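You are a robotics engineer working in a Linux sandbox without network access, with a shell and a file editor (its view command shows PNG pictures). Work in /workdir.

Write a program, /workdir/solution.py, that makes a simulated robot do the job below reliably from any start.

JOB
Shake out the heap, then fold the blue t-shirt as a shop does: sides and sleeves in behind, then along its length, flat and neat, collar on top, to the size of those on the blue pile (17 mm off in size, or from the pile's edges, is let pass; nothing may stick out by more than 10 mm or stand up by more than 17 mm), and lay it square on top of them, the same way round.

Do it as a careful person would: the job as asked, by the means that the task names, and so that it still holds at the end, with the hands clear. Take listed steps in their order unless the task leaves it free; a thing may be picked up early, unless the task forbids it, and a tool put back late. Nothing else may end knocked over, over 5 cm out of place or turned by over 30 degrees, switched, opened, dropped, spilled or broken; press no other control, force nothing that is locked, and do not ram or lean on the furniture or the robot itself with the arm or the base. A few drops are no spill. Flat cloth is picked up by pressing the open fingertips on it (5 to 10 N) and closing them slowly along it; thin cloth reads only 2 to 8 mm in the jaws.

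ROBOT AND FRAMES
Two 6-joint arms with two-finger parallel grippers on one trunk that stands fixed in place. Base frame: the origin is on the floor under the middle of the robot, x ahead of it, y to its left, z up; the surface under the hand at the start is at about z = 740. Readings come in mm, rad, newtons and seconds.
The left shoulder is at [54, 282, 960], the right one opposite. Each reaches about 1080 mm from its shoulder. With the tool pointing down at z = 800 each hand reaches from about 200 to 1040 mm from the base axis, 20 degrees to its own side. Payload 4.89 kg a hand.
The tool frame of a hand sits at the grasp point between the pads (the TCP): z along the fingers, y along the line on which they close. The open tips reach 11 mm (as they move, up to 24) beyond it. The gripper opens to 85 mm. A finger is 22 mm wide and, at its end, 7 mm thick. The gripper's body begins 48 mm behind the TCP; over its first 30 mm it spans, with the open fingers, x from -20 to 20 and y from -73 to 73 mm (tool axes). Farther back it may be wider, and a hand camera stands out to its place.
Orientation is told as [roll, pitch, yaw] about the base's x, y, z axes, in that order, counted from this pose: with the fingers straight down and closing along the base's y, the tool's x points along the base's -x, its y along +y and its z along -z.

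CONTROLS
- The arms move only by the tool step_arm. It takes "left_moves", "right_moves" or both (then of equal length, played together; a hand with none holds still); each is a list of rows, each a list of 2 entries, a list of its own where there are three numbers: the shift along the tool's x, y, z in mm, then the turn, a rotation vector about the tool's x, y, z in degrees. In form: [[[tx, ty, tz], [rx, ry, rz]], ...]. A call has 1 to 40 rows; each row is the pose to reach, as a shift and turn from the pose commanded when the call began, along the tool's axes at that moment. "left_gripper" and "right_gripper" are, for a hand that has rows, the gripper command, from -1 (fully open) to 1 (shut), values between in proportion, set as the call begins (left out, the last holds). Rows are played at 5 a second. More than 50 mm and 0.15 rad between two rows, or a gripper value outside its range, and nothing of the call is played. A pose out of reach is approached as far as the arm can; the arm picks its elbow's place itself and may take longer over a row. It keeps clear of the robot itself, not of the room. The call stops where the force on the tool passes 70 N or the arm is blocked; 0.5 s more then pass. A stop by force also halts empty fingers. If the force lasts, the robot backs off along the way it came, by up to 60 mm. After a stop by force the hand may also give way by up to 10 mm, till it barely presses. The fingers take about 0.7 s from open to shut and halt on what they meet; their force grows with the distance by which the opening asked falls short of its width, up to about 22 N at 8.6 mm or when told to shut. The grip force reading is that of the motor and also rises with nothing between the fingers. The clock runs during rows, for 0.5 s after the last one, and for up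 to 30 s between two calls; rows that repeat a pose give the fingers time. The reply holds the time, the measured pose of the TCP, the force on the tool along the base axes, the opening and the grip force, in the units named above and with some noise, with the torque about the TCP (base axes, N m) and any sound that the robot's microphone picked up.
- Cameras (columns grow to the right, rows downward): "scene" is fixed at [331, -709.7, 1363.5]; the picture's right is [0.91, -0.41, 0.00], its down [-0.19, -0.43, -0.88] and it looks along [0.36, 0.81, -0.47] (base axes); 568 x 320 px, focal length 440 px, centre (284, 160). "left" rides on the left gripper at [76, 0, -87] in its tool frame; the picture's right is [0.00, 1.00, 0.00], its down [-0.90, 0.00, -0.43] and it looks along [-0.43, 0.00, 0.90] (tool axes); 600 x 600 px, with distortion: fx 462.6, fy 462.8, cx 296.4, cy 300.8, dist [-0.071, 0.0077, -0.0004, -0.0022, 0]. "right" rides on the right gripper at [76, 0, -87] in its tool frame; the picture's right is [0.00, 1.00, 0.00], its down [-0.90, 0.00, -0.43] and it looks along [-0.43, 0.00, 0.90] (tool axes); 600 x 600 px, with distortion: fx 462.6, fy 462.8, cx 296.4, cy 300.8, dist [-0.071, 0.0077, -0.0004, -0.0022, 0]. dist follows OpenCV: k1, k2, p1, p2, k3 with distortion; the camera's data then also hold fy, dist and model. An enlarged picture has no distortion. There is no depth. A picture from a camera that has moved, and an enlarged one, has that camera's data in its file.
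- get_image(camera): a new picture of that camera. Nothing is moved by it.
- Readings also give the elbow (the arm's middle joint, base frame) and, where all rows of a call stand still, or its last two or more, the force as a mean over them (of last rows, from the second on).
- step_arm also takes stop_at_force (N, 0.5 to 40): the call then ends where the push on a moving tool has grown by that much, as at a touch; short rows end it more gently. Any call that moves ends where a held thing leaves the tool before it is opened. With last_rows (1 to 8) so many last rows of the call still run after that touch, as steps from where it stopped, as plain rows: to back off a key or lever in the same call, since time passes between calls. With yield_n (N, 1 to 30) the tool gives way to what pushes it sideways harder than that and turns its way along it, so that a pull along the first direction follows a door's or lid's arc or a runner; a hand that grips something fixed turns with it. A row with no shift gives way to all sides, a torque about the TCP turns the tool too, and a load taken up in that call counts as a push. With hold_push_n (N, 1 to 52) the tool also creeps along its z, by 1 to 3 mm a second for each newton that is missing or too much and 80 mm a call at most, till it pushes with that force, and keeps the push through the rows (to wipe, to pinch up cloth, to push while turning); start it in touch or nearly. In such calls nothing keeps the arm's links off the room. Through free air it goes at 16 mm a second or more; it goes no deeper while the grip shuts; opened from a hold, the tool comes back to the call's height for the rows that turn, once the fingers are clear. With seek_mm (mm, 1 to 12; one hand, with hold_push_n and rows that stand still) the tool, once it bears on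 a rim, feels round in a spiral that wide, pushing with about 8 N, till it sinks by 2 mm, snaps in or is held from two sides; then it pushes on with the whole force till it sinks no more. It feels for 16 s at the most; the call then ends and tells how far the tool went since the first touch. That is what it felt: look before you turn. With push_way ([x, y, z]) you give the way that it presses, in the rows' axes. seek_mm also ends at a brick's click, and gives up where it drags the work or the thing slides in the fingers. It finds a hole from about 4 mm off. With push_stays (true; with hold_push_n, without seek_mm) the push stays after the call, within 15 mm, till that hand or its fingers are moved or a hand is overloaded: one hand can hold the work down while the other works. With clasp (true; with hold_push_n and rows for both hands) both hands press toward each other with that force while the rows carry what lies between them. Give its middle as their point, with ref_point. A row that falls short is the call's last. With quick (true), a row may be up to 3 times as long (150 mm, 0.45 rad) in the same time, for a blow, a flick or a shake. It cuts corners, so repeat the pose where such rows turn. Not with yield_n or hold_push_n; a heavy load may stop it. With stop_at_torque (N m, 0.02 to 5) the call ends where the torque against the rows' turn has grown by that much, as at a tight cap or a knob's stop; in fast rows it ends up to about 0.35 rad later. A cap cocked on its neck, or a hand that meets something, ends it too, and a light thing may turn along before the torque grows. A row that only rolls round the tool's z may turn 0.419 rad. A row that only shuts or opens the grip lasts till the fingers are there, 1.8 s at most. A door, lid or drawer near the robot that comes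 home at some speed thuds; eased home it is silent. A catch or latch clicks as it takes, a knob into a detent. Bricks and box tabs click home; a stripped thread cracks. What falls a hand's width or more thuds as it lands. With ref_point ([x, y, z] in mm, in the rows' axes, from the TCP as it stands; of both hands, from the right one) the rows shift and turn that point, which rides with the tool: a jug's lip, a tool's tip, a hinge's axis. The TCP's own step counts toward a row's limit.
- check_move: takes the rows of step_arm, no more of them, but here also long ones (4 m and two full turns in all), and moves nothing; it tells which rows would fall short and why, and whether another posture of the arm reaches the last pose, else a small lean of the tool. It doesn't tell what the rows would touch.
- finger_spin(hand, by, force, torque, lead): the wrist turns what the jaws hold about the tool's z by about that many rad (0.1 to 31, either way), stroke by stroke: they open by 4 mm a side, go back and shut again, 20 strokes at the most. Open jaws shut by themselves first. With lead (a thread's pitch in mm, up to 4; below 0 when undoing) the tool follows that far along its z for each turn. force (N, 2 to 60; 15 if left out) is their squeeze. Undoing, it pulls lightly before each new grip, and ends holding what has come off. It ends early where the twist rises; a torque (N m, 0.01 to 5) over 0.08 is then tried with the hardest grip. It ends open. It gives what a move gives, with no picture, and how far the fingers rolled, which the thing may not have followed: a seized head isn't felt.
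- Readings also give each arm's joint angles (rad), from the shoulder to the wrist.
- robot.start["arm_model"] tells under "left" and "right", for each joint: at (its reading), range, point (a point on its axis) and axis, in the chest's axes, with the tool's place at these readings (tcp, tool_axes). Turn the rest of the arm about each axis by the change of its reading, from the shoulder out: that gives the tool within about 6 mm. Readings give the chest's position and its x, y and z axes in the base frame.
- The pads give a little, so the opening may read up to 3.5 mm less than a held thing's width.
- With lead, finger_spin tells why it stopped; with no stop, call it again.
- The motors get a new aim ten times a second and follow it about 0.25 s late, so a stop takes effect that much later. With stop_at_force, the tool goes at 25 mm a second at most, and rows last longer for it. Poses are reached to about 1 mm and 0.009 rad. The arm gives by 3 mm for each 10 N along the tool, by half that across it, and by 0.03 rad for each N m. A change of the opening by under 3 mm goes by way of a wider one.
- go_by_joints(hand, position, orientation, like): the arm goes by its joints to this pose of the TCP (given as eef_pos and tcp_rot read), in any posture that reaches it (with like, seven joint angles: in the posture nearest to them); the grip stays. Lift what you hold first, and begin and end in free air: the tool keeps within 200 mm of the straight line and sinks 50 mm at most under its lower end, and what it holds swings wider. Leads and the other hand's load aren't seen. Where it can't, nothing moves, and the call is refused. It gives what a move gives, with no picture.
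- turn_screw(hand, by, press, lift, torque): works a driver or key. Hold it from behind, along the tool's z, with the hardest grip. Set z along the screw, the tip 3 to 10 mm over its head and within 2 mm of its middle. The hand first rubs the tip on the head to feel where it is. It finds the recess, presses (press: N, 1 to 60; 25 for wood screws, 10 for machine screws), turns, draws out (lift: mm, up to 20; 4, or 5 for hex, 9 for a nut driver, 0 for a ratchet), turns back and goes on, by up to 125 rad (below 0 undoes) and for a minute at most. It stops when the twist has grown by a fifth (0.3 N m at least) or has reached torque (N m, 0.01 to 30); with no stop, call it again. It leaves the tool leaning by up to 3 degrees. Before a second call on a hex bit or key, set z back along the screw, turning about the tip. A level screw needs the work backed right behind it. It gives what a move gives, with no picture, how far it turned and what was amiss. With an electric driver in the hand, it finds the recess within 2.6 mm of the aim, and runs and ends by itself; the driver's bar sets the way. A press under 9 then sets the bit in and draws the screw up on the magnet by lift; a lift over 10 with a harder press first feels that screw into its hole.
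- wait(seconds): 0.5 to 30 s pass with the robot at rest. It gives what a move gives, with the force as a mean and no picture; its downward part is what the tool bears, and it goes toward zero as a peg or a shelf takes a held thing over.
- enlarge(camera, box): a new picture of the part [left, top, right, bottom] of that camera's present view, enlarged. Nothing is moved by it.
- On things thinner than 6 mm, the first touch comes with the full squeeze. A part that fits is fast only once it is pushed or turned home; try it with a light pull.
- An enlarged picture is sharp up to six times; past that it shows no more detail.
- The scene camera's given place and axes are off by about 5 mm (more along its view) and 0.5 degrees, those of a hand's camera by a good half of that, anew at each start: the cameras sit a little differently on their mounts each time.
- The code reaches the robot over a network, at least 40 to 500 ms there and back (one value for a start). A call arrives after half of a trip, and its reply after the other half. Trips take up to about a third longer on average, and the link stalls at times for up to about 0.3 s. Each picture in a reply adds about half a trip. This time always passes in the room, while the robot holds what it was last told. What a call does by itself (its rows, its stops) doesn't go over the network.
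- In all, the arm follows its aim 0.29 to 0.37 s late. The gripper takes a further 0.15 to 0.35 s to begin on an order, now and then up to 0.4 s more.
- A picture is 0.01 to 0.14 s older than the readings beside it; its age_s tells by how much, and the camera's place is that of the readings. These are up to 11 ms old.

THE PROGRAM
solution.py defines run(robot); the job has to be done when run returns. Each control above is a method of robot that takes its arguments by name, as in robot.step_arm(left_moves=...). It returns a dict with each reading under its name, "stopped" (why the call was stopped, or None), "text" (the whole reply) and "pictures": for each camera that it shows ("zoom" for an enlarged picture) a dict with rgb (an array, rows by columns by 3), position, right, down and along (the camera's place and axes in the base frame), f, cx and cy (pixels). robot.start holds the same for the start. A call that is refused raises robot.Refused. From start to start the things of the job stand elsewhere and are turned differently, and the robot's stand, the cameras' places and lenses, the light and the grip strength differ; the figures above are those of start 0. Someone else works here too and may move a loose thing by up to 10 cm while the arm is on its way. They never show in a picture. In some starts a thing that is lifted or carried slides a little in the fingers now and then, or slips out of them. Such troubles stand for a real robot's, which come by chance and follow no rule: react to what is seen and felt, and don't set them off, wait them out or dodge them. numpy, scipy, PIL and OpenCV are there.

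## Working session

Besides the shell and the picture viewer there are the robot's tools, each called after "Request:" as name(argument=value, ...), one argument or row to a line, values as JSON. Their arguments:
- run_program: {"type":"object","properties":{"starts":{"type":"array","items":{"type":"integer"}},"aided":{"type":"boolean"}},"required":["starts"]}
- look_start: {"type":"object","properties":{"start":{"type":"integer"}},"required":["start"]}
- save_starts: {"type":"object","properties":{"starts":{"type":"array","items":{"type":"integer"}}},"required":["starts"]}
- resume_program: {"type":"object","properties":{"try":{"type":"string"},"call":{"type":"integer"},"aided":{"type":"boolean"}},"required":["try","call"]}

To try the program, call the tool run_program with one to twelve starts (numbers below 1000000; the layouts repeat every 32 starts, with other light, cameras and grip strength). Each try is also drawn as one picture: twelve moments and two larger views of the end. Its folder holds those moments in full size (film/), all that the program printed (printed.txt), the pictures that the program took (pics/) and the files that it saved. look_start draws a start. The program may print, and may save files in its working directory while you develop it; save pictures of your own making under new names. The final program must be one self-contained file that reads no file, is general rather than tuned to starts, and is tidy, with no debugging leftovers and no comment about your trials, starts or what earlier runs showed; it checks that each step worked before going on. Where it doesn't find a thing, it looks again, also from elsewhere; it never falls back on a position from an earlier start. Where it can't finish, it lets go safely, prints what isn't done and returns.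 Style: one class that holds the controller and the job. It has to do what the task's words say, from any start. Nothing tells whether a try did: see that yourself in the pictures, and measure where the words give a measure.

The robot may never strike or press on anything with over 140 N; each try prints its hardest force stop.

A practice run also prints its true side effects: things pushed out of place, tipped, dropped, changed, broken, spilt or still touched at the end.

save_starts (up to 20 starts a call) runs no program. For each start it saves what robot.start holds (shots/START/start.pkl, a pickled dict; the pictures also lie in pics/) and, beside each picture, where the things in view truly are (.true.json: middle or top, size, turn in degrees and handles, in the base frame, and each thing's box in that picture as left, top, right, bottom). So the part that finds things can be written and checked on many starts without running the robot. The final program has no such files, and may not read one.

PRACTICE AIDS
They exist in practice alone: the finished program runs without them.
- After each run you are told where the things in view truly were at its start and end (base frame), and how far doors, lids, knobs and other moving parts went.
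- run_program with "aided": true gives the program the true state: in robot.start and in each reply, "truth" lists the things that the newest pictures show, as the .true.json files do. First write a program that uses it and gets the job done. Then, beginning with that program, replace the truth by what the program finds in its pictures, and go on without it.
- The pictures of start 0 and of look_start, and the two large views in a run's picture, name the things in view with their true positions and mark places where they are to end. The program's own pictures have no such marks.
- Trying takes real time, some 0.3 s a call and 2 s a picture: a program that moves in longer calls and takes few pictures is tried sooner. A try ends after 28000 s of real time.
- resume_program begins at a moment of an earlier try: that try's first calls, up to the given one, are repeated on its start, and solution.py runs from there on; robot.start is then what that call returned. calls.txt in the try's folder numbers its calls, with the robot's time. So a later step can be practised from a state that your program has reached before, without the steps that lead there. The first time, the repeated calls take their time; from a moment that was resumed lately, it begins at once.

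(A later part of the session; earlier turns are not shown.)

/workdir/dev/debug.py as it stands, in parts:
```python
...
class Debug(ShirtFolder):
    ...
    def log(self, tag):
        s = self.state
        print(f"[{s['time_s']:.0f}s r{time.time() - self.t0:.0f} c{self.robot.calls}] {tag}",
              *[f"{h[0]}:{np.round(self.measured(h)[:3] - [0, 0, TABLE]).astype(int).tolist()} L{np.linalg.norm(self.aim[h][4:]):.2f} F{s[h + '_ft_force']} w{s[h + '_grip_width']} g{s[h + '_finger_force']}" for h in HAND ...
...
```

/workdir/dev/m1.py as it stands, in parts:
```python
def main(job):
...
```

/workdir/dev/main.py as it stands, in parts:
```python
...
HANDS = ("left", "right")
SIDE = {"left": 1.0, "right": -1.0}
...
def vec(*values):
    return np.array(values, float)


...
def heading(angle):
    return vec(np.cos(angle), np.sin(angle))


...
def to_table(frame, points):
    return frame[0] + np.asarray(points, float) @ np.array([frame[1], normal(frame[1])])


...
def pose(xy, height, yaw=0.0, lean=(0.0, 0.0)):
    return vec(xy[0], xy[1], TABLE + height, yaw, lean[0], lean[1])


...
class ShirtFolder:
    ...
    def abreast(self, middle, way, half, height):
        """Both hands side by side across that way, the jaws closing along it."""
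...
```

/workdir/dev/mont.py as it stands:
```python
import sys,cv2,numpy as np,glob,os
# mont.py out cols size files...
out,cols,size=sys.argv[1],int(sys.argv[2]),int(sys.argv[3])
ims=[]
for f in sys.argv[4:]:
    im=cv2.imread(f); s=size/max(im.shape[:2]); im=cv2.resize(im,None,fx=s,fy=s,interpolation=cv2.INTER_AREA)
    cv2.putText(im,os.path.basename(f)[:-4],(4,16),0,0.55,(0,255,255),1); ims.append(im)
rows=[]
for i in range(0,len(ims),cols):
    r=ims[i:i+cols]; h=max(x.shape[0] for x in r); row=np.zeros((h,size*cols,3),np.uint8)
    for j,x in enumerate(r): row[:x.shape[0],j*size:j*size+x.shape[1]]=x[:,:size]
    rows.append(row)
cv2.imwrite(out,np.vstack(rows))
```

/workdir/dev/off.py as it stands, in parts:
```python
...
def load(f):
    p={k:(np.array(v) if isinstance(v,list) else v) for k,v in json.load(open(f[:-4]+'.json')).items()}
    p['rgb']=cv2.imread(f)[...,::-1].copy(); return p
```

```bash
cd /workdir; cat dev/sum.sh; cat dev/strip.py; ls runs/024_start71; cut -c1-230 runs/024_start71/log.txt | head -120
```

```text
# sum.sh run starts...
r=$1; shift
for s in "$@"; do f=runs/${r}_start$s/log.txt; echo "== $s $(grep VARIANT $f)"; grep -E "step |RESULT (true|misfit)|SHORT|Error|put down|first side|widths|packet|not folded" $f | sed -E 's/ l:\[.*//; s/ own .* neck/ neck/; s/ pile est.*//' | cut -c1-170 | tr '\n' ';' | sed -E 's/  +/ /g; s/\[([0-9]+)s r[0-9]+ c([0-9]+)\] step/ \1s c\2/g; s/\.([0-9])[0-9]+/.\1/g'; echo; done
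import sys,cv2,glob,numpy as np
# strip.py out size first last run starts...   (rows of top views, cropped; negative = from the end)
out,size,a,b,run=sys.argv[1],int(sys.argv[2]),int(sys.argv[3]),int(sys.argv[4]),sys.argv[5]
rows=[]
for s in sys.argv[6:]:
    fs=sorted(glob.glob(f'runs/{run}_start{s}/top*.png'))[a:b or None]; row=[]
    for f in fs:
        im=cv2.imread(f); g=im.astype(int); m=np.uint8((g[...,0]>1.15*g[...,2]+3))
        n,l,st,_=cv2.connectedComponentsWithStats(m); k=1+st[1:,4].argmax()
        h=int(min(300,max(150,max(st[k,2:4])/2+22)))
        im=cv2.resize(im[300-h:300+h,300-h:300+h],(size,size),interpolation=cv2.INTER_AREA if 2*h>size else cv2.INTER_CUBIC)
        im=np.uint8(np.clip(im*(150/max(60,np.median(g[...,0][l==k]))),0,255))
        cv2.putText(im,f'{s}:{f[-6:-4]}',(3,14),0,0.5,(0,255,255),1); row.append(im)
    rows.append(row)
if max(map(len,rows))==1: rows=[[r[0] for r in rows[i:i+4]] for i in range(0,len(rows),4)]
n=max(map(len,rows))
cv2.imwrite(out,np.vstack([np.hstack(r+[np.zeros((size,size,3),'u1')]*(n-len(r))) for r in rows]))
calls.txt
film
film.png
log.txt
pics
printed.txt
solution.py
survey00.png
top01.png
top02.png
top03.png
top04.png
top05.png
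top06.png
top07.png
top08.png
top09.png
top10.png
VARIANT brush 0
    survey pile [377.74  -4.72] 11.38 shirt [680.53  39.67] {'collar near': ([652.0, -300.0], -164), 'collar far': ([676.0, -300.0], -172), 'open': ([236.0, -364.0], 0)}
       true [377.  -8. 771.] 10.0
       true [388.   4. 750.] 7.0
    view 1 c 5 origin [384.0, -257.0]
    truth top 73.0 open 0.2 c [678.0, 44.0, 768.0] own [[615, 62, 742], [644, -25, 742], [674, -52, 741], [634, 126, 741]] neck [778.0, 24.0, 742.0]
    fit 0 0
    changed left 0.07 0.0
    changed right 0.04 0.01
[31s r170 c12] pinched l:[595, 120, 1] L0.01 F[-1.4, 0.4, 7.2] w2.3 g44.4 r:[671, -59, 2] L0.00 F[1.6, -0.6, 6.5] w3.2 g9.1
[35s r237 c14] pinched anew l:[595, 120, 1] L0.01 F[-1.3, 0.7, 7.5] w2.3 g44.8 r:[671, -59, 2] L0.01 F[1.6, 0.3, 5.5] w3.1 g41.3
[49s r478 c16] taut 489 l:[338, -118, 521] L0.27 F[0.2, -1.9, 0.0] w2.3 g44.9 r:[337, -608, 519] L0.09 F[0.7, 2.7, -0.4] w2.5 g41.8
[55s r543 c19] taut 495 l:[338, -117, 520] L0.27 F[-0.4, -3.4, -0.3] w2.3 g44.3 r:[340, -612, 520] L0.09 F[0.2, 3.2, -0.1] w2.5 g41.8
[73s r803 c23] laid l:[592, -123, 11] L0.00 F[0.2, -0.8, 0.0] w2.3 g45.2 r:[591, -601, 11] L0.00 F[0.1, 0.2, -0.9] w2.5 g40.7
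[78s r840 c25] step tips l:[590, -124, 110] L0.00 F[0.2, -1.0, -0.4] w36.2 g0.1 r:[590, -600, 109] L0.00 F[-0.1, -0.6, -0.1] w36.1 g0.1
    view 2 c 27 origin [159.0, -645.0]
    truth top 27.0 open 0.66 c [508.0, -328.0, 746.0] own [[341, -147, 742], [317, -467, 748], [595, -576, 745], [535, -112, 741]] neck [480.0, -360.0, 744.0]
    fit 0.45 1.0
    yoke 0.7 None None
    changed left 0.04 0.01
    changed right 0.04 0.02
[99s r916 c34] pinched l:[342, -160, 2] L0.01 F[2.1, -0.8, 6.4] w1.8 g45.1 r:[316, -452, 6] L0.46 F[1.3, 1.5, 9.2] w1.6 g45.0
[105s r972 c36] taut 323 l:[290, -191, 484] L0.00 F[0.3, -3.0, -0.5] w1.8 g44.6 r:[333, -511, 486] L0.00 F[-0.8, 2.0, -1.4] w1.6 g44.7
[116s r1059 c39] laid l:[622, -150, 5] L0.00 F[0.5, 0.0, 1.5] w1.8 g44.3 r:[665, -458, 6] L0.00 F[-1.0, 0.7, 6.1] w1.6 g44.7
[121s r1091 c41] step hem l:[623, -150, 106] L0.00 F[-0.5, -0.2, 0.7] w36.3 g0.1 r:[668, -460, 107] L0.00 F[0.0, -0.4, 0.0] w36.4 g0.1
    view 3 c 43 origin [158.0, -662.0]
    truth top 40.0 open 0.85 c [447.0, -345.0, 746.0] own [[627, -153, 752], [679, -460, 751], [342, -559, 745], [320, -163, 741]] neck [248.0, -385.0, 743.0]
    fit 0.79 0.94
    cuffs [321.68 203.49 339.06 224.51] True
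    changed left 0.03 0.01
    changed right 0.04 0.01
[140s r1152 c49] pinched l:[320, -159, 2] L0.00 F[1.2, 0.9, 6.3] w2.2 g45.0 r:[350, -564, 2] L0.00 F[1.0, -0.2, 5.9] w3.0 g44.6
[145s r1194 c51] drawn l:[318, -114, 19] L0.00 F[0.2, -0.4, -0.5] w2.2 g44.8 r:[374, -585, 17] L0.00 F[-0.5, 0.0, 0.5] w3.0 g44.7
[150s r1250 c54] step sleeves l:[317, -121, 111] L0.00 F[-0.2, 0.0, -0.4] w23.6 g0.1 r:[373, -578, 109] L0.00 F[-0.3, -0.3, 0.5] w24.1 g0.1
    view 4 c 56 origin [154.0, -657.0]
    truth top 24.0 open 0.93 c [442.0, -339.0, 744.0] own [[631, -155, 752], [673, -463, 751], [363, -578, 746], [308, -120, 741]] neck [247.0, -368.0, 742.0]
    fit 0.82 1.0
    yoke 0.7 None None
    shoulders [ 375.42  145.    365.09 -145.  ]
    changed left 0.07 0.0
    changed right 0.07 0.0
[171s r1349 c63] pinched l:[277, -209, 3] L0.18 F[1.2, 1.7, 6.7] w2.0 g44.4 r:[297, -496, 6] L0.34 F[1.6, 0.3, 5.2] w1.9 g45.1
[178s r1427 c65] taut 317 l:[548, -164, 434] L0.14 F[0.8, -1.6, 0.0] w2.0 g45.1 r:[635, -468, 436] L0.00 F[-0.1, 2.0, 0.5] w1.9 g44.9
[187s r1557 c68] laid l:[243, -253, 7] L0.50 F[0.1, -0.6, 1.3] w2.0 g44.6 r:[329, -552, 8] L0.02 F[-0.4, 0.5, 0.7] w1.9 g44.6
[191s r1600 c70] step shoulders l:[246, -253, 108] L0.89 F[0.5, -0.5, 0.3] w35.7 g0.0 r:[331, -551, 107] L0.02 F[-0.3, 0.1, 1.3] w36.2 g0.1
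    view 5 c 72 origin [149.0, -689.0]
    truth top 19.0 open 0.96 c [430.0, -362.0, 743.0] own [[586, -146, 742], [674, -444, 742], [407, -626, 755], [259, -165, 741]] neck [245.0, -428.0, 742.0]
    fit 1.0 1.0
    yoke 0.7 None None
    sleeves [8059 7174] [257.46 249.46] hem [ 2.  3.  1. -1. -2. -2. -2. -2. -1.  2.  3.] sides -3.25 2.82 yoke [385. 398. 412. 418. 426. 406. 390.]
    changed right 0.01 0.0
[208s r1657 c77] pinched l:[434, 501, 397] L0.00 F[-0.5, 0.0, 0.8] w30.2 g0.0 r:[667, -445, 3] L0.01 F[0.0, 1.2, 7.2] w2.4 g44.7
[211s r1687 c78] over l:[434, 501, 397] L0.00 F[0.1, -0.2, -0.5] w30.2 g0.1 r:[621, -315, 12] L0.00 F[-0.3, -0.5, 1.0] w2.4 g44.8
    view 6 c 82 origin [142.0, -670.0]
    truth top 29.0 open 0.82 c [434.0, -351.0, 745.0] own [[585, -151, 741], [625, -302, 761], [445, -589, 750], [262, -166, 742]] neck [248.0, -429.0, 744.0]
    changed right 0.01 0.0
[230s r1765 c87] pinched l:[434, 501, 397] L0.00 F[1.0, -0.8, -0.6] w29.8 g0.1 r:[448, -579, 2] L0.00 F[-0.8, 0.1, 4.2] w2.3 g44.2
[235s r1802 c88] over l:[434, 501, 397] L0.00 F[-1.0, -0.2, 0.6] w29.8 g0.0 r:[331, -348, 15] L0.08 F[0.5, -0.7, 0.3] w2.3 g44.7
    view 7 c 92 origin [143.0, -624.0]
    truth top 32.0 open 0.71 c [424.0, -332.0, 746.0] own [[585, -151, 741], [616, -303, 763], [322, -339, 754], [262, -166, 742]] neck [248.0, -428.0, 742.0]
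    first side [81.29 90.18] 3.9
    profile [80. 82. 85. 86. 88. 88. 89. 89. 88. 86.] [-155. -149. -151. -155. -156. -158. -210. -235. -226. -159.]
    changed left 0.02 0.02
    changed right 0.02 0.0
[257s r1897 c98] pinched l:[578, -158, 3] L0.01 F[0.2, -0.3, 6.0] w2.6 g45.4 r:[267, -167, 2] L0.01 F[0.9, 0.4, 4.8] w2.0 g45.3
[261s r1957 c99] over l:[613, -267, 11] L0.00 F[0.0, 0.2, 2.2] w2.6 g45.1 r:[346, -412, 21] L0.08 F[-1.1, 0.5, -0.3] w2.0 g44.6
    view 8 c 103 origin [144.0, -652.0]
    truth top 34.0 open 0.5 c [433.0, -350.0, 748.0] own [[630, -279, 762], [622, -306, 768], [325, -332, 756], [347, -413, 760]] neck [248.0, -419.0, 742.0]
    profile [75. 77. 80. 80. 82. 83. 83. 83. 82. 79.] [ -84.  -90.  -96.  -98.  -98. -100. -101. -103. -105.  -99.]
    widths [165.21 189.88] 6.82
    changed left 0.0 0.01
    changed right 0.0 0.03
[286s r2067 c109] pinched l:[621, -225, 5] L0.15 F[-1.4, -0.1, 6.2] w0.1 g32.5 r:[656, -348, 6] L0.15 F[-0.6, -0.3, 5.0] w1.9 g45.2
[293s r2194 c112] pinched l:[623, -224, 4] L0.15 F[-1.0, 0.7, 7.3] w4.2 g44.7 r:[656, -348, 6] L0.15 F[-0.7, -0.4, 4.9] w1.9 g44.5
    hem fold [ -9.69 -13.87] 421.7 387.97
    pile [376.45  -1.09] 8.72
    view 9 c 119 origin [30.0, -660.0]
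    truth top 57.0 open 0.25 c [347.0, -362.0, 755.0] own [[208, -392, 742], [307, -432, 752], [331, -312, 753], [349, -396, 757]] neck [260.0, -401.0, 742.0]
    packet 209.78 209.78 234.51 width 187.68 6.04 0.79
    profile [93. 92. 91. 91. 90. -4.] [-92. -92. -94. -91. -69. -65.]
[313s r2375 c119] step again l:[430, 499, 404] L0.00 F[-0.5, 0.0, 0.1] w85.3 g0.0 r:[385, -381, 292] L0.23 F[0.2, 0.8, 0.3] w84.7 g0.0
    view 10 c 121 origin [28.0, -662.0]
    truth top 57.0 open 0.25 c [347.0, -362.0, 755.0] own [[208, -392, 742], [307, -432, 752], [331, -312, 753], [349, -396, 757]] neck [260.0, -401.0, 742.0]
    fit 0 0
    yoke 0.7 None None
    changed left 0.02 0.0
    changed right 0.01 0.0
[336s r2595 c127] pinched l:[382, -263, 6] L0.00 F[0.1, 0.4, 6.1] w6.4 g18.9 r:[291, -460, 7] L0.46 F[-0.6, -0.1, 7.7] w4.6 g44.5
[344s r2712 c129] taut 251 l:[339, -232, 520] L0.24 F[0.4, -1.5, -1.1] w5.2 g44.8 r:[336, -483, 518] L0.05 F[0.1, 1.6, -0.4] w4.2 g44.8
[350s r2788 c132] taut 256 l:[337, -228, 519] L0.24 F[0.8, -2.6, -0.7] w5.2 g44.8 r:[339, -485, 518] L0.05 F[-0.4, 2.7, -0.6] w4.2 g45.1
[359s r2968 c135] laid l:[590, -237, 12] L0.00 F[-2.2, -1.0, 3.4] w5.0 g45.0 r:[591, -475, 11] L0.00 F[-0.1, 1.0, 1.2] w4.2 g45.1
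[364s r3043 c137] step tips l:[593, -235, 109] L0.00 F[0.5, -0.9, 0.2] w35.3 g0.0 r:[589, -477, 110] L0.00 F[-0.6, -0.2, 0.5] w36.5 g0.1
The shirt is not folded and on the pile: time.
    finale from c 138
    truth top 57.0 open 0.2 c [571.0, -349.0, 762.0] own [[468, -367, 742], [594, -440, 767], [532, -332, 760], [589, -368, 784]] neck [560.0, -420.0, 742.0]
    blue t-shirt [571.0, -349.0, 762.0] None None
    folded blue t-shirt37 [380.0, -3.0, 771.0] [189.0, 229.0, 21.0] -82.0
    folded blue t-shirt36 [389.0, 5.0, 750.0] [189.0, 229.0, 21.0] -83.0
[384s r3067 c146] end l:[425, 501, 403] L0.00 F[0.5, -1.0, -0.3] w84.6 g0.0 r:[428, -501, 402] L0.00 F[0.7, 0.3, -0.2] w84.8 g0.0
```

```bash
cd /workdir; cut -c1-250 runs/024_start73/log.txt | head -90; sed -n 115,132p runs/024_start73/calls.txt | cut -c1-250
```

```text
VARIANT brush 22
    survey pile [420.81 326.69] 10.94 shirt [715.67 396.46] {'collar near': ([684.0, -108.0], 168), 'collar far': ([700.0, 44.0], -168), 'open': ([284.0, -28.0], 0)}
       true [419. 328. 771.] 10.0
       true [430. 340. 750.] 7.0
    view 1 c 5 origin [418.0, 96.0]
    truth top 73.0 open 0.2 c [711.0, 397.0, 768.0] own [[652, 425, 742], [665, 334, 742], [690, 302, 741], [682, 485, 741]] neck [806.0, 360.0, 742.0]
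    fit 0 0
    changed left 0.02 0.0
    changed right 0.04 0.01
[27s r146 c12] pinched l:[650, 482, 3] L0.01 F[0.8, 0.8, 5.8] w3.8 g14.9 r:[690, 297, 2] L0.20 F[-0.2, -0.2, 5.7] w3.6 g5.7
[30s r201 c14] pinched anew l:[650, 482, 3] L0.01 F[0.6, 0.8, 6.3] w3.8 g14.7 r:[690, 298, 2] L0.20 F[0.0, -0.2, 5.0] w3.0 g38.5
[43s r435 c16] taut 479 l:[384, 214, 520] L0.09 F[-0.5, -3.2, -1.2] w3.8 g14.5 r:[386, -265, 518] L0.09 F[0.5, 3.3, 0.3] w2.5 g39.3
[48s r503 c19] taut 485 l:[383, 217, 520] L0.09 F[-0.5, -3.5, 0.4] w3.8 g14.0 r:[384, -268, 517] L0.09 F[-0.8, 3.3, -0.1] w2.5 g39.0
[56s r608 c22] laid l:[643, 203, 10] L0.00 F[0.6, -1.9, 0.2] w3.8 g14.0 r:[641, -264, 11] L0.00 F[-0.6, 0.6, -0.3] w2.5 g38.9
[59s r650 c24] step tips l:[642, 203, 109] L0.00 F[-1.0, -0.5, -0.3] w36.3 g0.1 r:[639, -264, 110] L0.00 F[0.8, -0.3, -0.4] w36.5 g0.1
    view 2 c 26 origin [228.0, -314.0]
    truth top 36.0 open 0.64 c [574.0, 5.0, 747.0] own [[403, 164, 746], [391, -142, 747], [660, -229, 749], [593, 197, 745]] neck [550.0, -21.0, 742.0]
    fit 0.34 0.99
    yoke 0.7 None None
    changed left 0.03 0.0
    changed right 0.04 0.0
[75s r737 c33] pinched l:[407, 158, 2] L0.01 F[1.7, -0.7, 4.0] w2.4 g41.7 r:[393, -135, 2] L0.00 F[0.0, 0.6, 6.6] w2.3 g42.1
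[81s r799 c35] taut 323 l:[317, 133, 486] L0.00 F[1.8, -2.8, -0.5] w2.4 g41.2 r:[383, -182, 486] L0.00 F[-0.5, 2.4, -0.4] w2.3 g42.1
[89s r893 c38] laid l:[646, 200, 6] L0.00 F[0.2, -2.2, 1.0] w2.4 g42.7 r:[710, -110, 6] L0.00 F[-0.2, 1.3, 0.7] w2.3 g42.2
[92s r922 c40] step hem l:[646, 200, 108] L0.00 F[-0.3, 0.7, 0.3] w36.1 g0.0 r:[709, -111, 105] L0.00 F[-1.0, 0.0, -0.1] w36.3 g0.0
    view 3 c 42 origin [200.0, -300.0]
    truth top 37.0 open 0.88 c [490.0, 5.0, 746.0] own [[670, 204, 744], [726, -105, 755], [473, -188, 741], [380, 165, 741]] neck [295.0, -44.0, 742.0]
    fit 0.92 0.96
    cuffs [285.72 199.87 269.14 200.26] True
    changed left 0.04 0.0
    changed right 0.01 0.02
[111s r1046 c48] pinched l:[385, 176, 3] L0.01 F[-0.8, 0.8, 4.6] w5.8 g26.1 r:[470, -190, 2] L0.01 F[-1.3, -0.9, 8.1] w4.5 g4.9
[115s r1093 c50] pinched anew l:[385, 176, 3] L0.01 F[0.0, 0.5, 6.8] w5.8 g26.1 r:[470, -190, 2] L0.00 F[0.6, 0.3, 5.0] w3.3 g37.7
[119s r1148 c52] drawn l:[352, 221, 20] L0.00 F[0.5, -2.3, 0.6] w5.8 g25.6 r:[447, -245, 20] L0.00 F[-0.8, 2.5, 0.6] w3.3 g37.9
[124s r1187 c55] step sleeves l:[352, 215, 111] L0.00 F[0.1, -0.8, -0.5] w23.3 g0.1 r:[446, -237, 110] L0.00 F[-0.1, -0.3, 0.6] w24.6 g0.1
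    view 4 c 57 origin [182.0, -316.0]
    truth top 32.0 open 0.82 c [460.0, 16.0, 746.0] own [[619, 222, 745], [682, -84, 755], [442, -236, 747], [356, 198, 745]] neck [309.0, -37.0, 742.0]
    fit 0.43 0.97
    yoke 0.7 None None
    changed left 0.0 0.02
    changed right 0.0 0.06
[139s r1241 c63] pinched l:[614, 205, 2] L0.00 F[-0.1, -1.6, 5.7] w2.7 g42.1 r:[677, -77, 2] L0.01 F[-0.7, -0.4, 4.1] w2.9 g41.5
[145s r1314 c65] taut 316 l:[315, 130, 488] L0.01 F[0.2, -3.6, 0.2] w2.7 g41.3 r:[378, -180, 487] L0.00 F[-1.7, 2.7, 0.3] w2.9 g41.4
[153s r1425 c68] laid l:[646, 198, 10] L0.00 F[-0.2, -2.0, -0.8] w2.7 g41.7 r:[713, -108, 10] L0.00 F[0.3, 2.2, 1.0] w2.9 g42.0
[156s r1465 c70] step hem l:[643, 199, 108] L0.00 F[-0.3, -1.1, -0.6] w35.9 g0.0 r:[711, -109, 111] L0.00 F[0.2, -0.6, 0.6] w35.3 g0.0
    view 5 c 72 origin [214.0, -298.0]
    truth top 36.0 open 0.88 c [500.0, 5.0, 746.0] own [[656, 215, 746], [748, -87, 753], [477, -169, 741], [399, 157, 741]] neck [311.0, -52.0, 742.0]
    fit 0.88 1.0
    cuffs [271.17 207.91 264.21 194.91] True
    changed left 0.05 0.0
    changed right 0.01 0.02
[175s r1640 c78] pinched l:[385, 178, 2] L0.00 F[-1.0, 0.5, 5.3] w3.8 g6.8 r:[491, -189, 5] L0.01 F[-1.9, -1.2, 6.0] w5.4 g11.4
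[183s r1737 c80] pinched anew l:[385, 178, 2] L0.00 F[-0.1, 0.1, 4.4] w3.7 g18.0 r:[492, -189, 5] L0.00 F[-1.3, 0.1, 5.6] w4.0 g29.6
[187s r1794 c82] drawn l:[348, 203, 20] L0.00 F[1.1, -2.7, -0.1] w3.7 g18.4 r:[476, -239, 19] L0.00 F[-2.1, 3.1, 0.5] w4.0 g29.2
[192s r1836 c85] step sleeves l:[351, 197, 111] L0.00 F[-0.1, 0.1, -0.3] w24.4 g0.0 r:[474, -234, 109] L0.00 F[-0.4, -0.4, -0.2] w23.9 g0.0
    view 6 c 87 origin [198.0, -326.0]
    truth top 34.0 open 0.8 c [475.0, -24.0, 747.0] own [[615, 183, 744], [710, -120, 753], [477, -218, 741], [364, 160, 760]] neck [319.0, -60.0, 742.0]
    fit 0.38 1.0
    yoke 0.7 None None
    changed left 0.01 0.02
    changed right 0.0 0.07
[207s r1892 c93] pinched l:[615, 164, 3] L0.00 F[0.0, -1.4, 5.2] w3.1 g42.1 r:[696, -113, 2] L0.00 F[-0.2, -0.4, 6.0] w2.7 g41.4
[213s r1959 c95] taut 312 l:[312, 126, 484] L0.00 F[0.3, -3.2, -0.3] w3.1 g41.9 r:[381, -178, 485] L0.01 F[-1.6, 2.5, -0.2] w2.7 g42.6
[221s r2038 c98] laid l:[647, 196, 10] L0.00 F[0.3, -1.5, -0.2] w3.1 g41.5 r:[708, -107, 9] L0.00 F[-0.3, 2.3, -0.3] w2.7 g42.0
[224s r2071 c100] step hem l:[647, 196, 111] L0.00 F[-0.2, 0.2, 0.4] w36.1 g0.1 r:[708, -106, 109] L0.00 F[0.1, 0.5, 0.8] w36.0 g0.0
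    view 7 c 102 origin [207.0, -308.0]
    truth top 32.0 open 0.86 c [506.0, 1.0, 745.0] own [[685, 195, 744], [736, -112, 748], [468, -184, 741], [412, 150, 750]] neck [309.0, -30.0, 742.0]
    fit 0.65 1.0
    cuffs [258.47 186.08 233.21 208.49] True
    changed left 0.04 0.0
    changed right 0.01 0.03
[244s r2241 c109] pinched l:[413, 169, 2] L0.00 F[-0.2, -0.9, 5.8] w4.2 g8.5 r:[489, -197, 5] L0.01 F[-0.6, -1.7, 7.8] w5.4 g7.0
[247s r2289 c111] pinched anew l:[413, 169, 2] L0.00 F[-1.4, 0.7, 10.1] w3.5 g28.7 r:[489, -197, 5] L0.01 F[-0.9, -0.6, 6.2] w3.7 g26.2
[252s r2460 c113] drawn l:[380, 219, 20] L0.00 F[0.0, -2.8, -0.6] w3.5 g27.8 r:[470, -235, 20] L0.00 F[-0.7, 2.3, 0.1] w3.7 g25.4
[256s r2557 c116] step sleeves l:[381, 212, 109] L0.00 F[-0.8, -0.1, 0.2] w24.2 g0.1 r:[467, -227, 109] L0.00 F[-0.4, -0.2, -0.2] w23.9 g0.1
    view 8 c 118 origin [200.0, -312.0]
    truth top 31.0 open 0.8 c [482.0, -14.0, 747.0] own [[643, 177, 747], [701, -130, 755], [452, -216, 741], [390, 176, 760]] neck [327.0, -31.0, 742.0]
    fit 0.4 1.0
    yoke 0.7 None None
    changed left 0.04 0.08
    changed right 0.02 0.03
    SHORT c 126 stopped in row 1 (left hand): the force on the tool passed its limit at 70 N (the readings are from after the stop); the commanded pose is now the measured one 
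[275s r2633 c126] pinched l:[377, 199, 0] L0.00 F[-1.7, 0.3, 3.7] w2.5 g41.6 r:[467, -219, 3] L0.00 F[0.1, 0.2, 2.8] w11.0 g0.7
[279s r2669 c128] pinched anew l:[377, 200, 0] L0.00 F[-0.1, -1.0, -0.2] w2.5 g41.5 r:[467, -219, 2] L0.01 F[1.2, 0.5, 5.5] w4.3 g41.5
[286s r2745 c130] taut 461 l:[384, 209, 521] L0.00 F[0.5, -1.8, -0.2] w2.5 g41.8 r:[382, -252, 517] L0.01 F[0.3, 2.6, -1.0] w3.8 g41.7
[291s r2795 c133] taut 466 l:[385, 214, 520] L0.00 F[0.1, -3.1, 0.0] w2.5 g41.4 r:[380, -253, 518] L0.01 F[-0.9, 3.3, -0.2] w3.8 g41.8
[299s r2924 c136] laid l:[640, 206, 10] L0.00 F[-0.6, -0.6, 0.7] w2.5 g41.6 r:[639, -242, 9] L0.00 F[-1.1, 1.1, 0.0] w3.8 g41.6
[302s r2956 c138] step tips l:[638, 205, 110] L0.00 F[-0.2, 0.6, 0.0] w36.3 g0.0 r:[640, -243, 108] L0.00 F[0.4, -0.4, -0.4] w36.1 g0.1
    view 9 c 140 origin [230.0, -330.0]
    truth top 33.0 open 0.6 c [573.0, -44.0, 748.0] own [[409, 110, 749], [415, -201, 741], [636, -224, 746], [656, 164, 761]] neck [528.0, -27.0, 746.0]
115 254.6 s step_arm
116 256.5 s step_arm
117 260.4 s step_arm
118 260.6 s get_image
119 266.7 s step_arm
120 266.9 s get_image
121 267.3 s get_image
122 269.6 s step_arm
123 270.9 s step_arm
124 272.2 s step_arm
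125 273.4 s step_arm
126 275.2 s step_arm
127 276.7 s step_arm
128 278.8 s step_arm
129 283.3 s step_arm
130 285.9 s step_arm
131 287.0 s step_arm
132 289.1 s step_arm
```

```bash
cd /workdir; python3 dev/strip.py view/m.png 300 0 10 024 73 71 && python3 - <<'E'
import cv2,numpy as np
im=cv2.imread('/workdir/view/m.png'); print(im.shape)
a=[im[0:300,0:1500],im[0:300,1500:3000],im[300:600,0:1500],im[300:600,1500:3000]]
cv2.imwrite('/workdir/view/m.png',np.vstack(a))
E
cat runs/024_start73/printed.txt | head; ls runs/024_start73/pics | tr '\n' ' '
```

```text
(600, 3000, 3)
000_left.json 000_left.png 000_right.json 000_right.png 000_scene.json 000_scene.png 002_left.json 002_left.png 003_right.json 003_right.png 006_left.json 006_left.png 009_left.json 009_left.png 010_right.json 010_right.png 035_right.json 035_right.png 037_left.json 037_left.png 039_right.json 039_right.png 056_right.json 056_right.png 058_left.json 058_left.png 059_right.json 059_right.png 075_right.json 075_right.png 077_left.json 077_left.png 078_right.json 078_right.png 093_right.json 093_right.png 096_left.json 096_left.png 097_right.json 097_right.png 111_right.json 111_right.png 114_left.json 114_left.png 115_right.json 115_right.png 129_right.json 129_right.png 131_left.json 131_left.png 132_right.json 132_right.png 147_right.json 147_right.png 150_left.json 150_left.png 151_right.json 151_right.png 172_right.json 172_right.png 174_left.json 174_left.png 175_right.json 175_right.png 191_left.json 191_left.png 193_left.json 193_left.png 195_left.json 195_left.png 197_scene.json 197_scene.png 
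```

View /workdir/view/m.png

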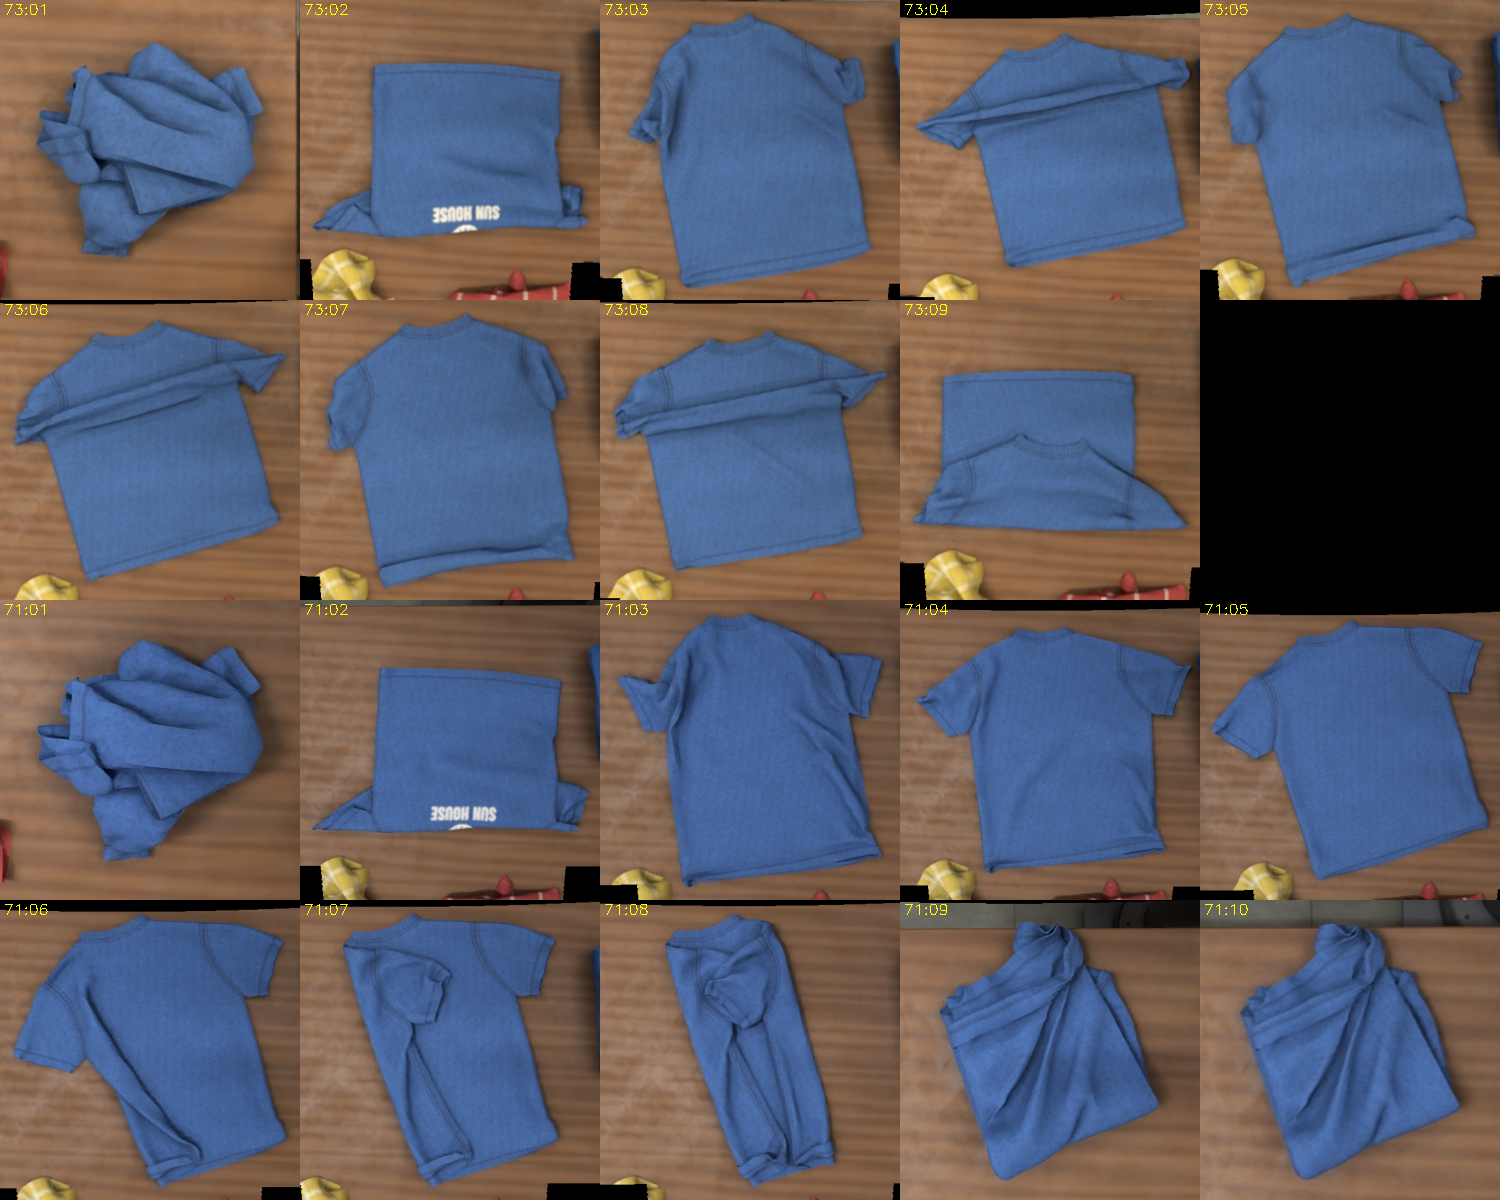

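```bash
cd /workdir; python3 - <<'E'
import re,cv2,numpy as np,glob
rows=[]
for s in (69,79,77,40,11,12,70):
    L=open(f'runs/024_start{s}/log.txt').read().split('\n')
    last=None;sel=[]
    for i,l in enumerate(L):
        m=re.match(r'\s+view (\d+)',l)
        if m: last=int(m.group(1))
        if l.strip().startswith('widths'): sel=[last]; print(s,l.strip())
        if l.strip().startswith('packet'): sel.append(last); print('  ',l.strip())
        if 'hem fold' in l or 'SHORT' in l: print('  ',l.strip()[:260])
        if 'RESULT misfit' in l: sel.append(last); print('  ',l.strip())
        if 'survey pile' in l: print(s,l[l.find('collar near'):l.find('collar far')])
    row=[]
    for k in sel[:3]:
        im=cv2.imread(f'runs/024_start{s}/top{k:02d}.png'); h=240 if k==sel[0] else 160
        im=cv2.resize(im[300-h:300+h,300-h:300+h],(260,260),interpolation=cv2.INTER_AREA)
        im=np.uint8(np.clip(im*(150/np.median(im[100:160,100:160,0])),0,255))
        cv2.putText(im,f'{s}:{k}',(3,14),0,0.5,(0,255,255),1); row.append(im)
    rows.append(np.vstack(row))
cv2.imwrite('view/m.png',np.hstack(rows))
E
```

```text
69 collar near': ([684.0, -36.0], -156), '
69 widths [168.38 189.73] 7.3
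   hem fold [-10.2 -10.2] 429.11 399.62
   packet 214.28 219.82 214.28 width 188.69 3.41 0.91
   RESULT misfit [ 5.08 -3.55] 1.08 13.81
79 collar near': ([692.0, -252.0], -156), '
79 widths [169.96 187.9 ] 5.95
   hem fold [-15.1  -13.76] 425.9 401.67
   packet 219.12 219.12 227.22 width 189.07 1.35 0.89
   RESULT misfit [-2.78 -0.31] -1.59 7.87
77 collar near': ([652.0, -364.0], -172), '
77 widths [166.94 188.49] 4.82
   hem fold [-12.05 -13.52] 429.55 405.67
   SHORT c 114 None ['left hand out of reach, approached as far as the arm can: row 6 (row 6: the arm would meet the other arm; short by 4.0 mm and 0.0 rad)']
   SHORT c 115 stopped in row 2 (left hand): the arm was blocked (arm near the other arm); the commanded pose is now the measured one
   packet 208.65 208.65 225.49 width 186.8 4.47 0.86
   RESULT misfit [-0.09  0.68] -0.04 7.45
40 collar near': ([748.0, -340.0], -164), '
40 widths [156.88 179.52] 6.68
   hem fold [ -8.18 -11.99] 430.35 401.87
   packet 214.39 226.06 214.39 width 187.12 1.71 0.89
   RESULT misfit [7.15 3.07] -0.26 7.15
11 collar near': ([700.0, -348.0], -164), '
11 widths [168.13 182.53] 6.02
   hem fold [-11.47 -12.77] 428.02 401.28
   packet 220.79 220.79 222.04 width 192.46 2.3 0.9
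   RESULT misfit [3.35 5.36] 1.12 17.11
12 collar near': ([700.0, -340.0], -168), '
12 widths [166.88 188.88] 9.34
   hem fold [ -9.04 -13.51] 427.31 398.16
   packet 217.43 222.88 217.43 width 189.33 2.43 0.91
   RESULT misfit [-5.54  2.98] 1.35 7.15
70 collar near': ([652.0, -252.0], -164), '
70 widths [159.84 184.16] 7.18
   hem fold [-4.95 -9.62] 421.13 377.84
   packet 233.72 237.25 233.72 width 188.15 3.93 0.89
   RESULT misfit [  9.2  -15.05] -5.15 22.54
   RESULT misfit [-14.28   5.54] -3.11 15.51
   RESULT misfit [-6.38 -3.54] -4.64 21.18
```

View /workdir/view/m.png

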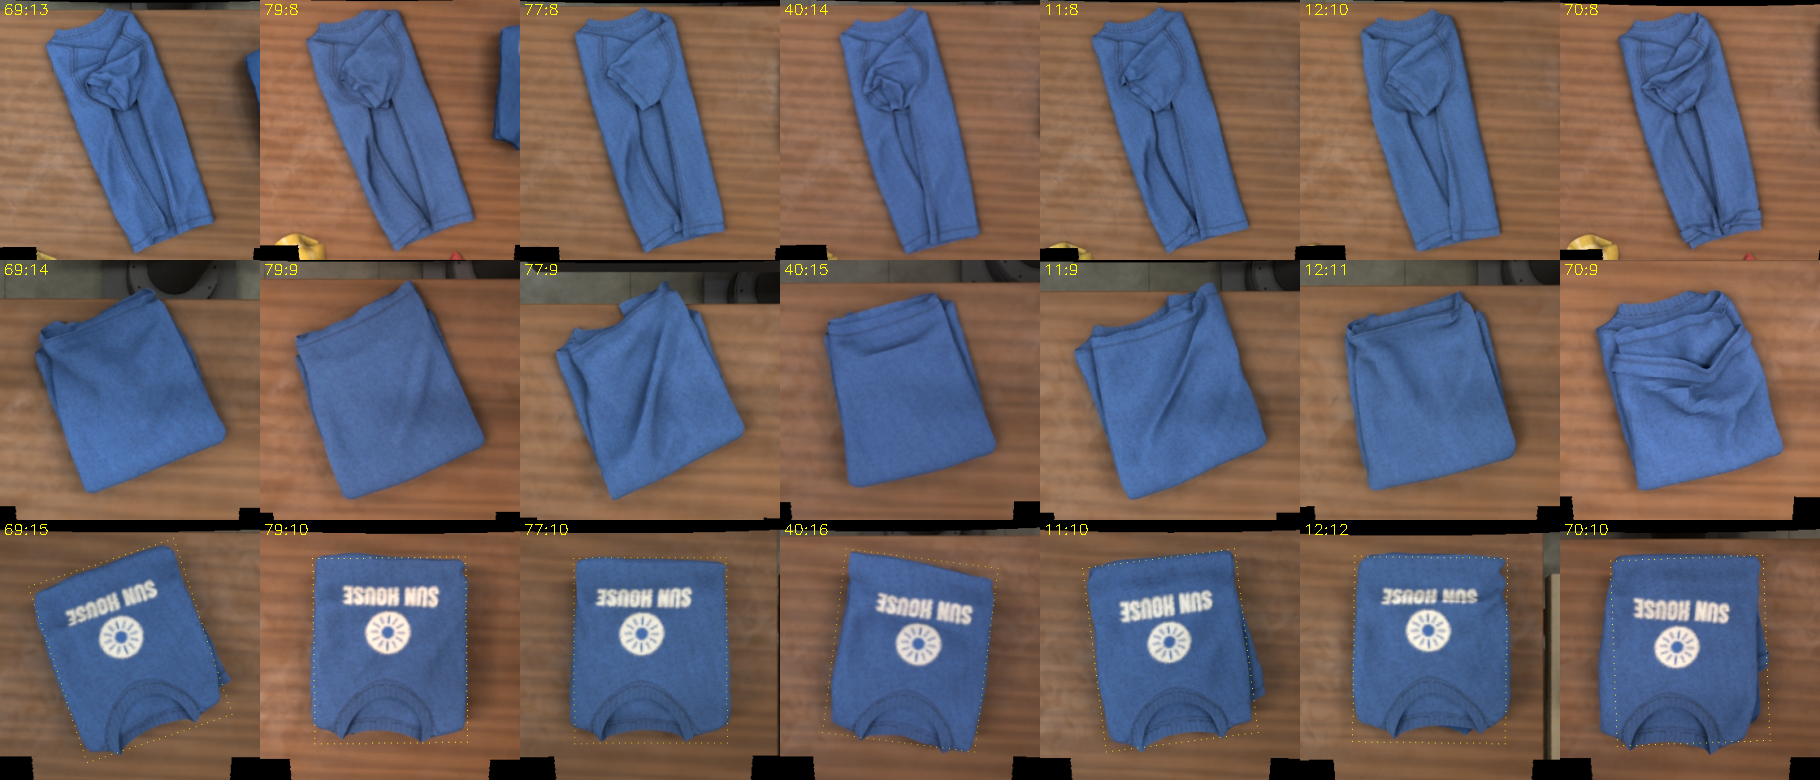

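```bash
cd /workdir; cat dev/mock.py | head -50; python3 dev/mont.py view/m.png 2 600 runs/024_start73/pics/150_left.png runs/024_start73/pics/147_right.png; ls runs/024_start73/film; tail -8 runs/024_start73/log.txt | cut -c1-200
```

```text
"""Kinematic stand-in: checks row limits and shows stored top views."""
import sys,os,pickle,json,cv2,numpy as np
from scipy.spatial.transform import Rotation as R
sys.path.insert(0,'/workdir/dev'); from off import load
DOWN=np.diag([-1.,1,-1])
class Refused(Exception): pass
class Mock:
    Refused=Refused
    def __init__(s,world):
        s.start=pickle.load(open('/workdir/shots/9/start.pkl','rb')); s.st=dict(s.start); s.world=world; s.t=0; s.rel=0
        s.P={h:np.array(s.start[h+'_eef_pos'],float) for h in('left','right')}; s.F={h:DOWN.copy() for h in s.P}; s.yaw={h:0. for h in s.P}
    def step_arm(s,**k):
        st=dict(s.st); st['stopped']=None; st['text']=''; rel=False
        for h in s.P:
            if h+'_moves' not in k: continue
            rows=k[h+'_moves']; assert 1<=len(rows)<=40
            p0,F0=s.P[h].copy(),s.F[h].copy(); lim=3 if k.get('quick') else 1
            if 'stop_at_force' in k: rows=rows[:max(1,len(rows)-1)]
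            for t,r in rows:
                p=p0+F0@np.array(t); F=F0@R.from_rotvec(r,degrees=True).as_matrix()
                d=R.from_matrix(F@s.F[h].T).as_rotvec()
                assert np.linalg.norm(p-s.P[h])<=50*lim and np.linalg.norm(d)<=.15*lim,(h,np.linalg.norm(p-s.P[h]),d)
                s.yaw[h]+=d[2]; s.P[h],s.F[h]=p,F
            st[h+'_eef_pos']=s.P[h].tolist(); st[h+'_tcp_rot']=R.from_matrix(s.F[h]@DOWN.T).as_euler('xyz').tolist()
            st[h+'_joint angles']=[0]*6+[s.yaw[h]*(1 if h=='left' else -1)]
            st[h+'_ft_force']=[0,0,6 if 'hold_push_n' in k else 0]
            if h+'_gripper' in k:
                w=max(3,(1-k[h+'_gripper'])*42.5)
                if st[h+'_grip_width']<5<w: rel=True
                st[h+'_grip_width']=w; st[h+'_finger_force']=20
        s.rel+=rel; s.t+=.2*len(rows)+.8; st['time_s']=s.t
        if 'stop_at_force' in k: st['stopped']='touch'
        s.st=st; return st
    def get_image(s,camera):
        F,P=s.F[camera],s.P[camera]
        pic=dict(position=P+F@[76,0,-87],right=F@[0,1,0],down=F@[-.902,0,-.431],along=F@[-.431,0,.902],f=462.6,cx=296.4,cy=300.8)
        v,u=np.indices((600,600)); d=((u-pic['cx'])/pic['f'])[...,None]*pic['right']+((v-pic['cy'])/pic['f'])[...,None]*pic['down']+pic['along']
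        def hit(z):
            g=pic['position']+d*((z-pic['position'][2])/d[...,2])[...,None]; return (g[...,1]+1100).astype('f4'),(g[...,0]-100).astype('f4')
        low,high=s.world(s.rel)
        a=cv2.remap(low,*hit(744),cv2.INTER_LINEAR); b=cv2.remap(high,*hit(778),cv2.INTER_LINEAR)
        pic['rgb']=np.where(cv2.erode(b,np.ones((3,3)))>0,b,a)
        return dict(s.st,pictures={camera:pic})
00_0s.png
01_21s.png
02_49s.png
03_68s.png
04_89s.png
05_111s.png
06_145s.png
07_175s.png
08_213s.png
09_252s.png
10_315s.png
11_349s.png
[335s r3160 c154] step hem l:[644, 203, 109] L0.00 F[0.2, -0.3, 0.0] w35.4 g0.0 r:[710, -109, 107] L0.00 F[-0.3, -1.1, 0.2] w36.4 g0.2
The shirt is not folded and on the pile: time.
    finale from c 155
    truth top 33.0 open 0.87 c [483.0, -4.0, 747.0] own [[641, 212, 748], [724, -84, 755], [459, -166, 741], [377, 146, 756]] neck [284.0, -54.0, 742.0]
    blue t-shirt [483.0, -4.0, 747.0] None None
    folded blue t-shirt37 [419.0, 333.0, 771.0] [189.0, 229.0, 21.0] -84.0
    folded blue t-shirt36 [430.0, 340.0, 750.0] [189.0, 229.0, 21.0] -83.0
[348s r3174 c163] end l:[427, 499, 398] L0.00 F[0.4, -0.7, 0.2] w85.3 g0.1 r:[428, -498, 400] L0.00 F[0.2, 0.8, -0.1] w85.3 g0.1
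```

View /workdir/view/m.png

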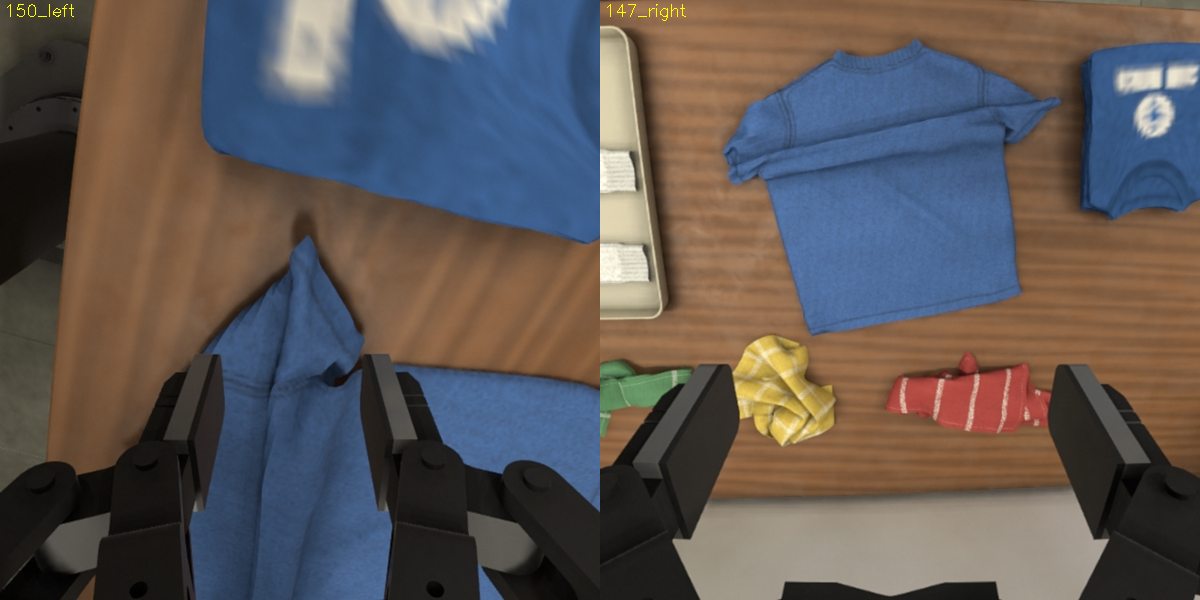

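```bash
cd /workdir; cat dev/t_sl.py | head -30; cat > dev/t_lean.py <<'E'
import sys; sys.path.insert(0,'dev')
import pickle,numpy as np
src=open('dev/main.py').read(); exec(src)
class R: start=pickle.load(open('shots/9/start.pkl','rb'))
j=ShirtFolder(R())
for name,o,a in (('71',(652,-300),-164),('77',(652,-364),-172),('11',(700,-348),-164),('79',(692,-252),-156),('40',(748,-340),-164),('0',(700,-400),-168),('69',(684,-36),-156)):
    fr=(vec(*o),heading(np.radians(a))); out=[]
    for u in (-60,-30,0,120,220,260,300,340,400,425):
        j.aim={h:pose((400,0),100,-np.pi/2*SIDE[h]*-1) for h in HANDS}
        row=[]
        for z in ((165,) if u<0 else (2,) if u==0 else (150,) if u<250 else (25,100)):
            p=j.abreast(to_table(fr,(u,0)),fr[1],65,z)
            row.append('%.2f/%.2f'%tuple(np.linalg.norm(p[h][4:]) for h in HANDS))
        out.append(f'{u}:'+','.join(row))
    print(name,'  '.join(out))
E
python3 dev/t_lean.py
```

```text
import sys,glob,re,cv2,numpy as np,pickle,ast
src=open('dev/main.py').read(); exec(src)
class J(ShirtFolder):
    brush=0
    def note(s,*a): print('   ',*a)
    def log(s,t): pass
    def heard(s,x): pass
sys.path.insert(0,'dev')
from mock import Mock
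for st in (5,7,47,9,2,6,8,36,13,14,3,33):
    d=f'runs/023_start{st}'; L=open(d+'/log.txt').read()
    o=np.array(ast.literal_eval(re.search(r'view 3 c \d+ origin (\[.*\])',L).group(1)))
    im=cv2.imread(d+'/top03.png')[...,::-1]
    view=np.zeros(MAP_SHAPE+(3,),'u1'); c=cells(o)
    view[c[0]:c[0]+600,c[1]:c[1]+600]=im
    j=J(Mock(lambda n:(view,view*0))); j.room=np.full(MAP_SHAPE,50,'f4')
    ol=outlines(j.is_blue(view),40000)[0]
    state,fr=j.recognise(ol); print(st,state,[j.shoulder(ol,fr,s) for s in (1,-1)])
    j.still_there=lambda *a:True
    print(j.open_sleeves(view,ol,fr), {h:np.round(j.aim[h],2).tolist() for h in HANDS})
71 -60:0.15/0.15  -30:0.15/0.15  0:0.15/0.15  120:0.15/0.15  220:0.15/0.15  260:0.15/0.15,0.15/0.15  300:0.19/0.15,0.16/0.15  340:0.31/0.15,0.46/0.15  400:0.74/0.30,1.16/0.22  425:0.93/0.38,1.16/0.29
77 -60:0.35/0.15  -30:0.30/0.15  0:0.15/0.15  120:0.15/0.15  220:0.15/0.15  260:0.15/0.15,0.15/0.15  300:0.22/0.15,0.19/0.15  340:0.34/0.19,0.53/0.15  400:0.74/0.37,1.16/0.28  425:0.97/0.45,1.17/0.36
11 -60:0.38/0.15  -30:0.32/0.15  0:0.21/0.15  120:0.15/0.15  220:0.15/0.15  260:0.15/0.15,0.15/0.15  300:0.15/0.15,0.15/0.15  340:0.24/0.15,0.20/0.15  400:0.53/0.15,0.74/0.15  425:0.73/0.16,1.09/0.15
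79 -60:0.15/0.15  -30:0.15/0.15  0:0.15/0.15  120:0.15/0.15  220:0.15/0.15  260:0.15/0.15,0.15/0.15  300:0.15/0.15,0.15/0.15  340:0.17/0.15,0.16/0.15  400:0.42/0.15,0.60/0.15  425:0.65/0.15,0.88/0.15
40 -60:0.49/0.15  -30:0.44/0.15  0:0.30/0.15  120:0.19/0.15  220:0.15/0.15  260:0.15/0.15,0.15/0.15  300:0.15/0.15,0.15/0.15  340:0.15/0.15,0.15/0.15  400:0.28/0.15,0.24/0.15  425:0.39/0.15,0.45/0.15
0 -60:0.57/0.15  -30:0.50/0.15  0:0.38/0.15  120:0.23/0.15  220:0.15/0.15  260:0.15/0.15,0.15/0.15  300:0.16/0.15,0.15/0.15  340:0.28/0.15,0.23/0.15  400:0.56/0.15,0.85/0.15  425:0.78/0.16,1.16/0.15
69 -60:0.15/0.15  -30:0.15/0.15  0:0.15/0.15  120:0.15/0.15  220:0.15/0.15  260:0.15/0.15,0.15/0.15  300:0.15/0.15,0.15/0.15  340:0.15/0.15,0.15/0.15  400:0.15/0.15,0.15/0.15  425:0.15/0.15,0.15/0.15
```

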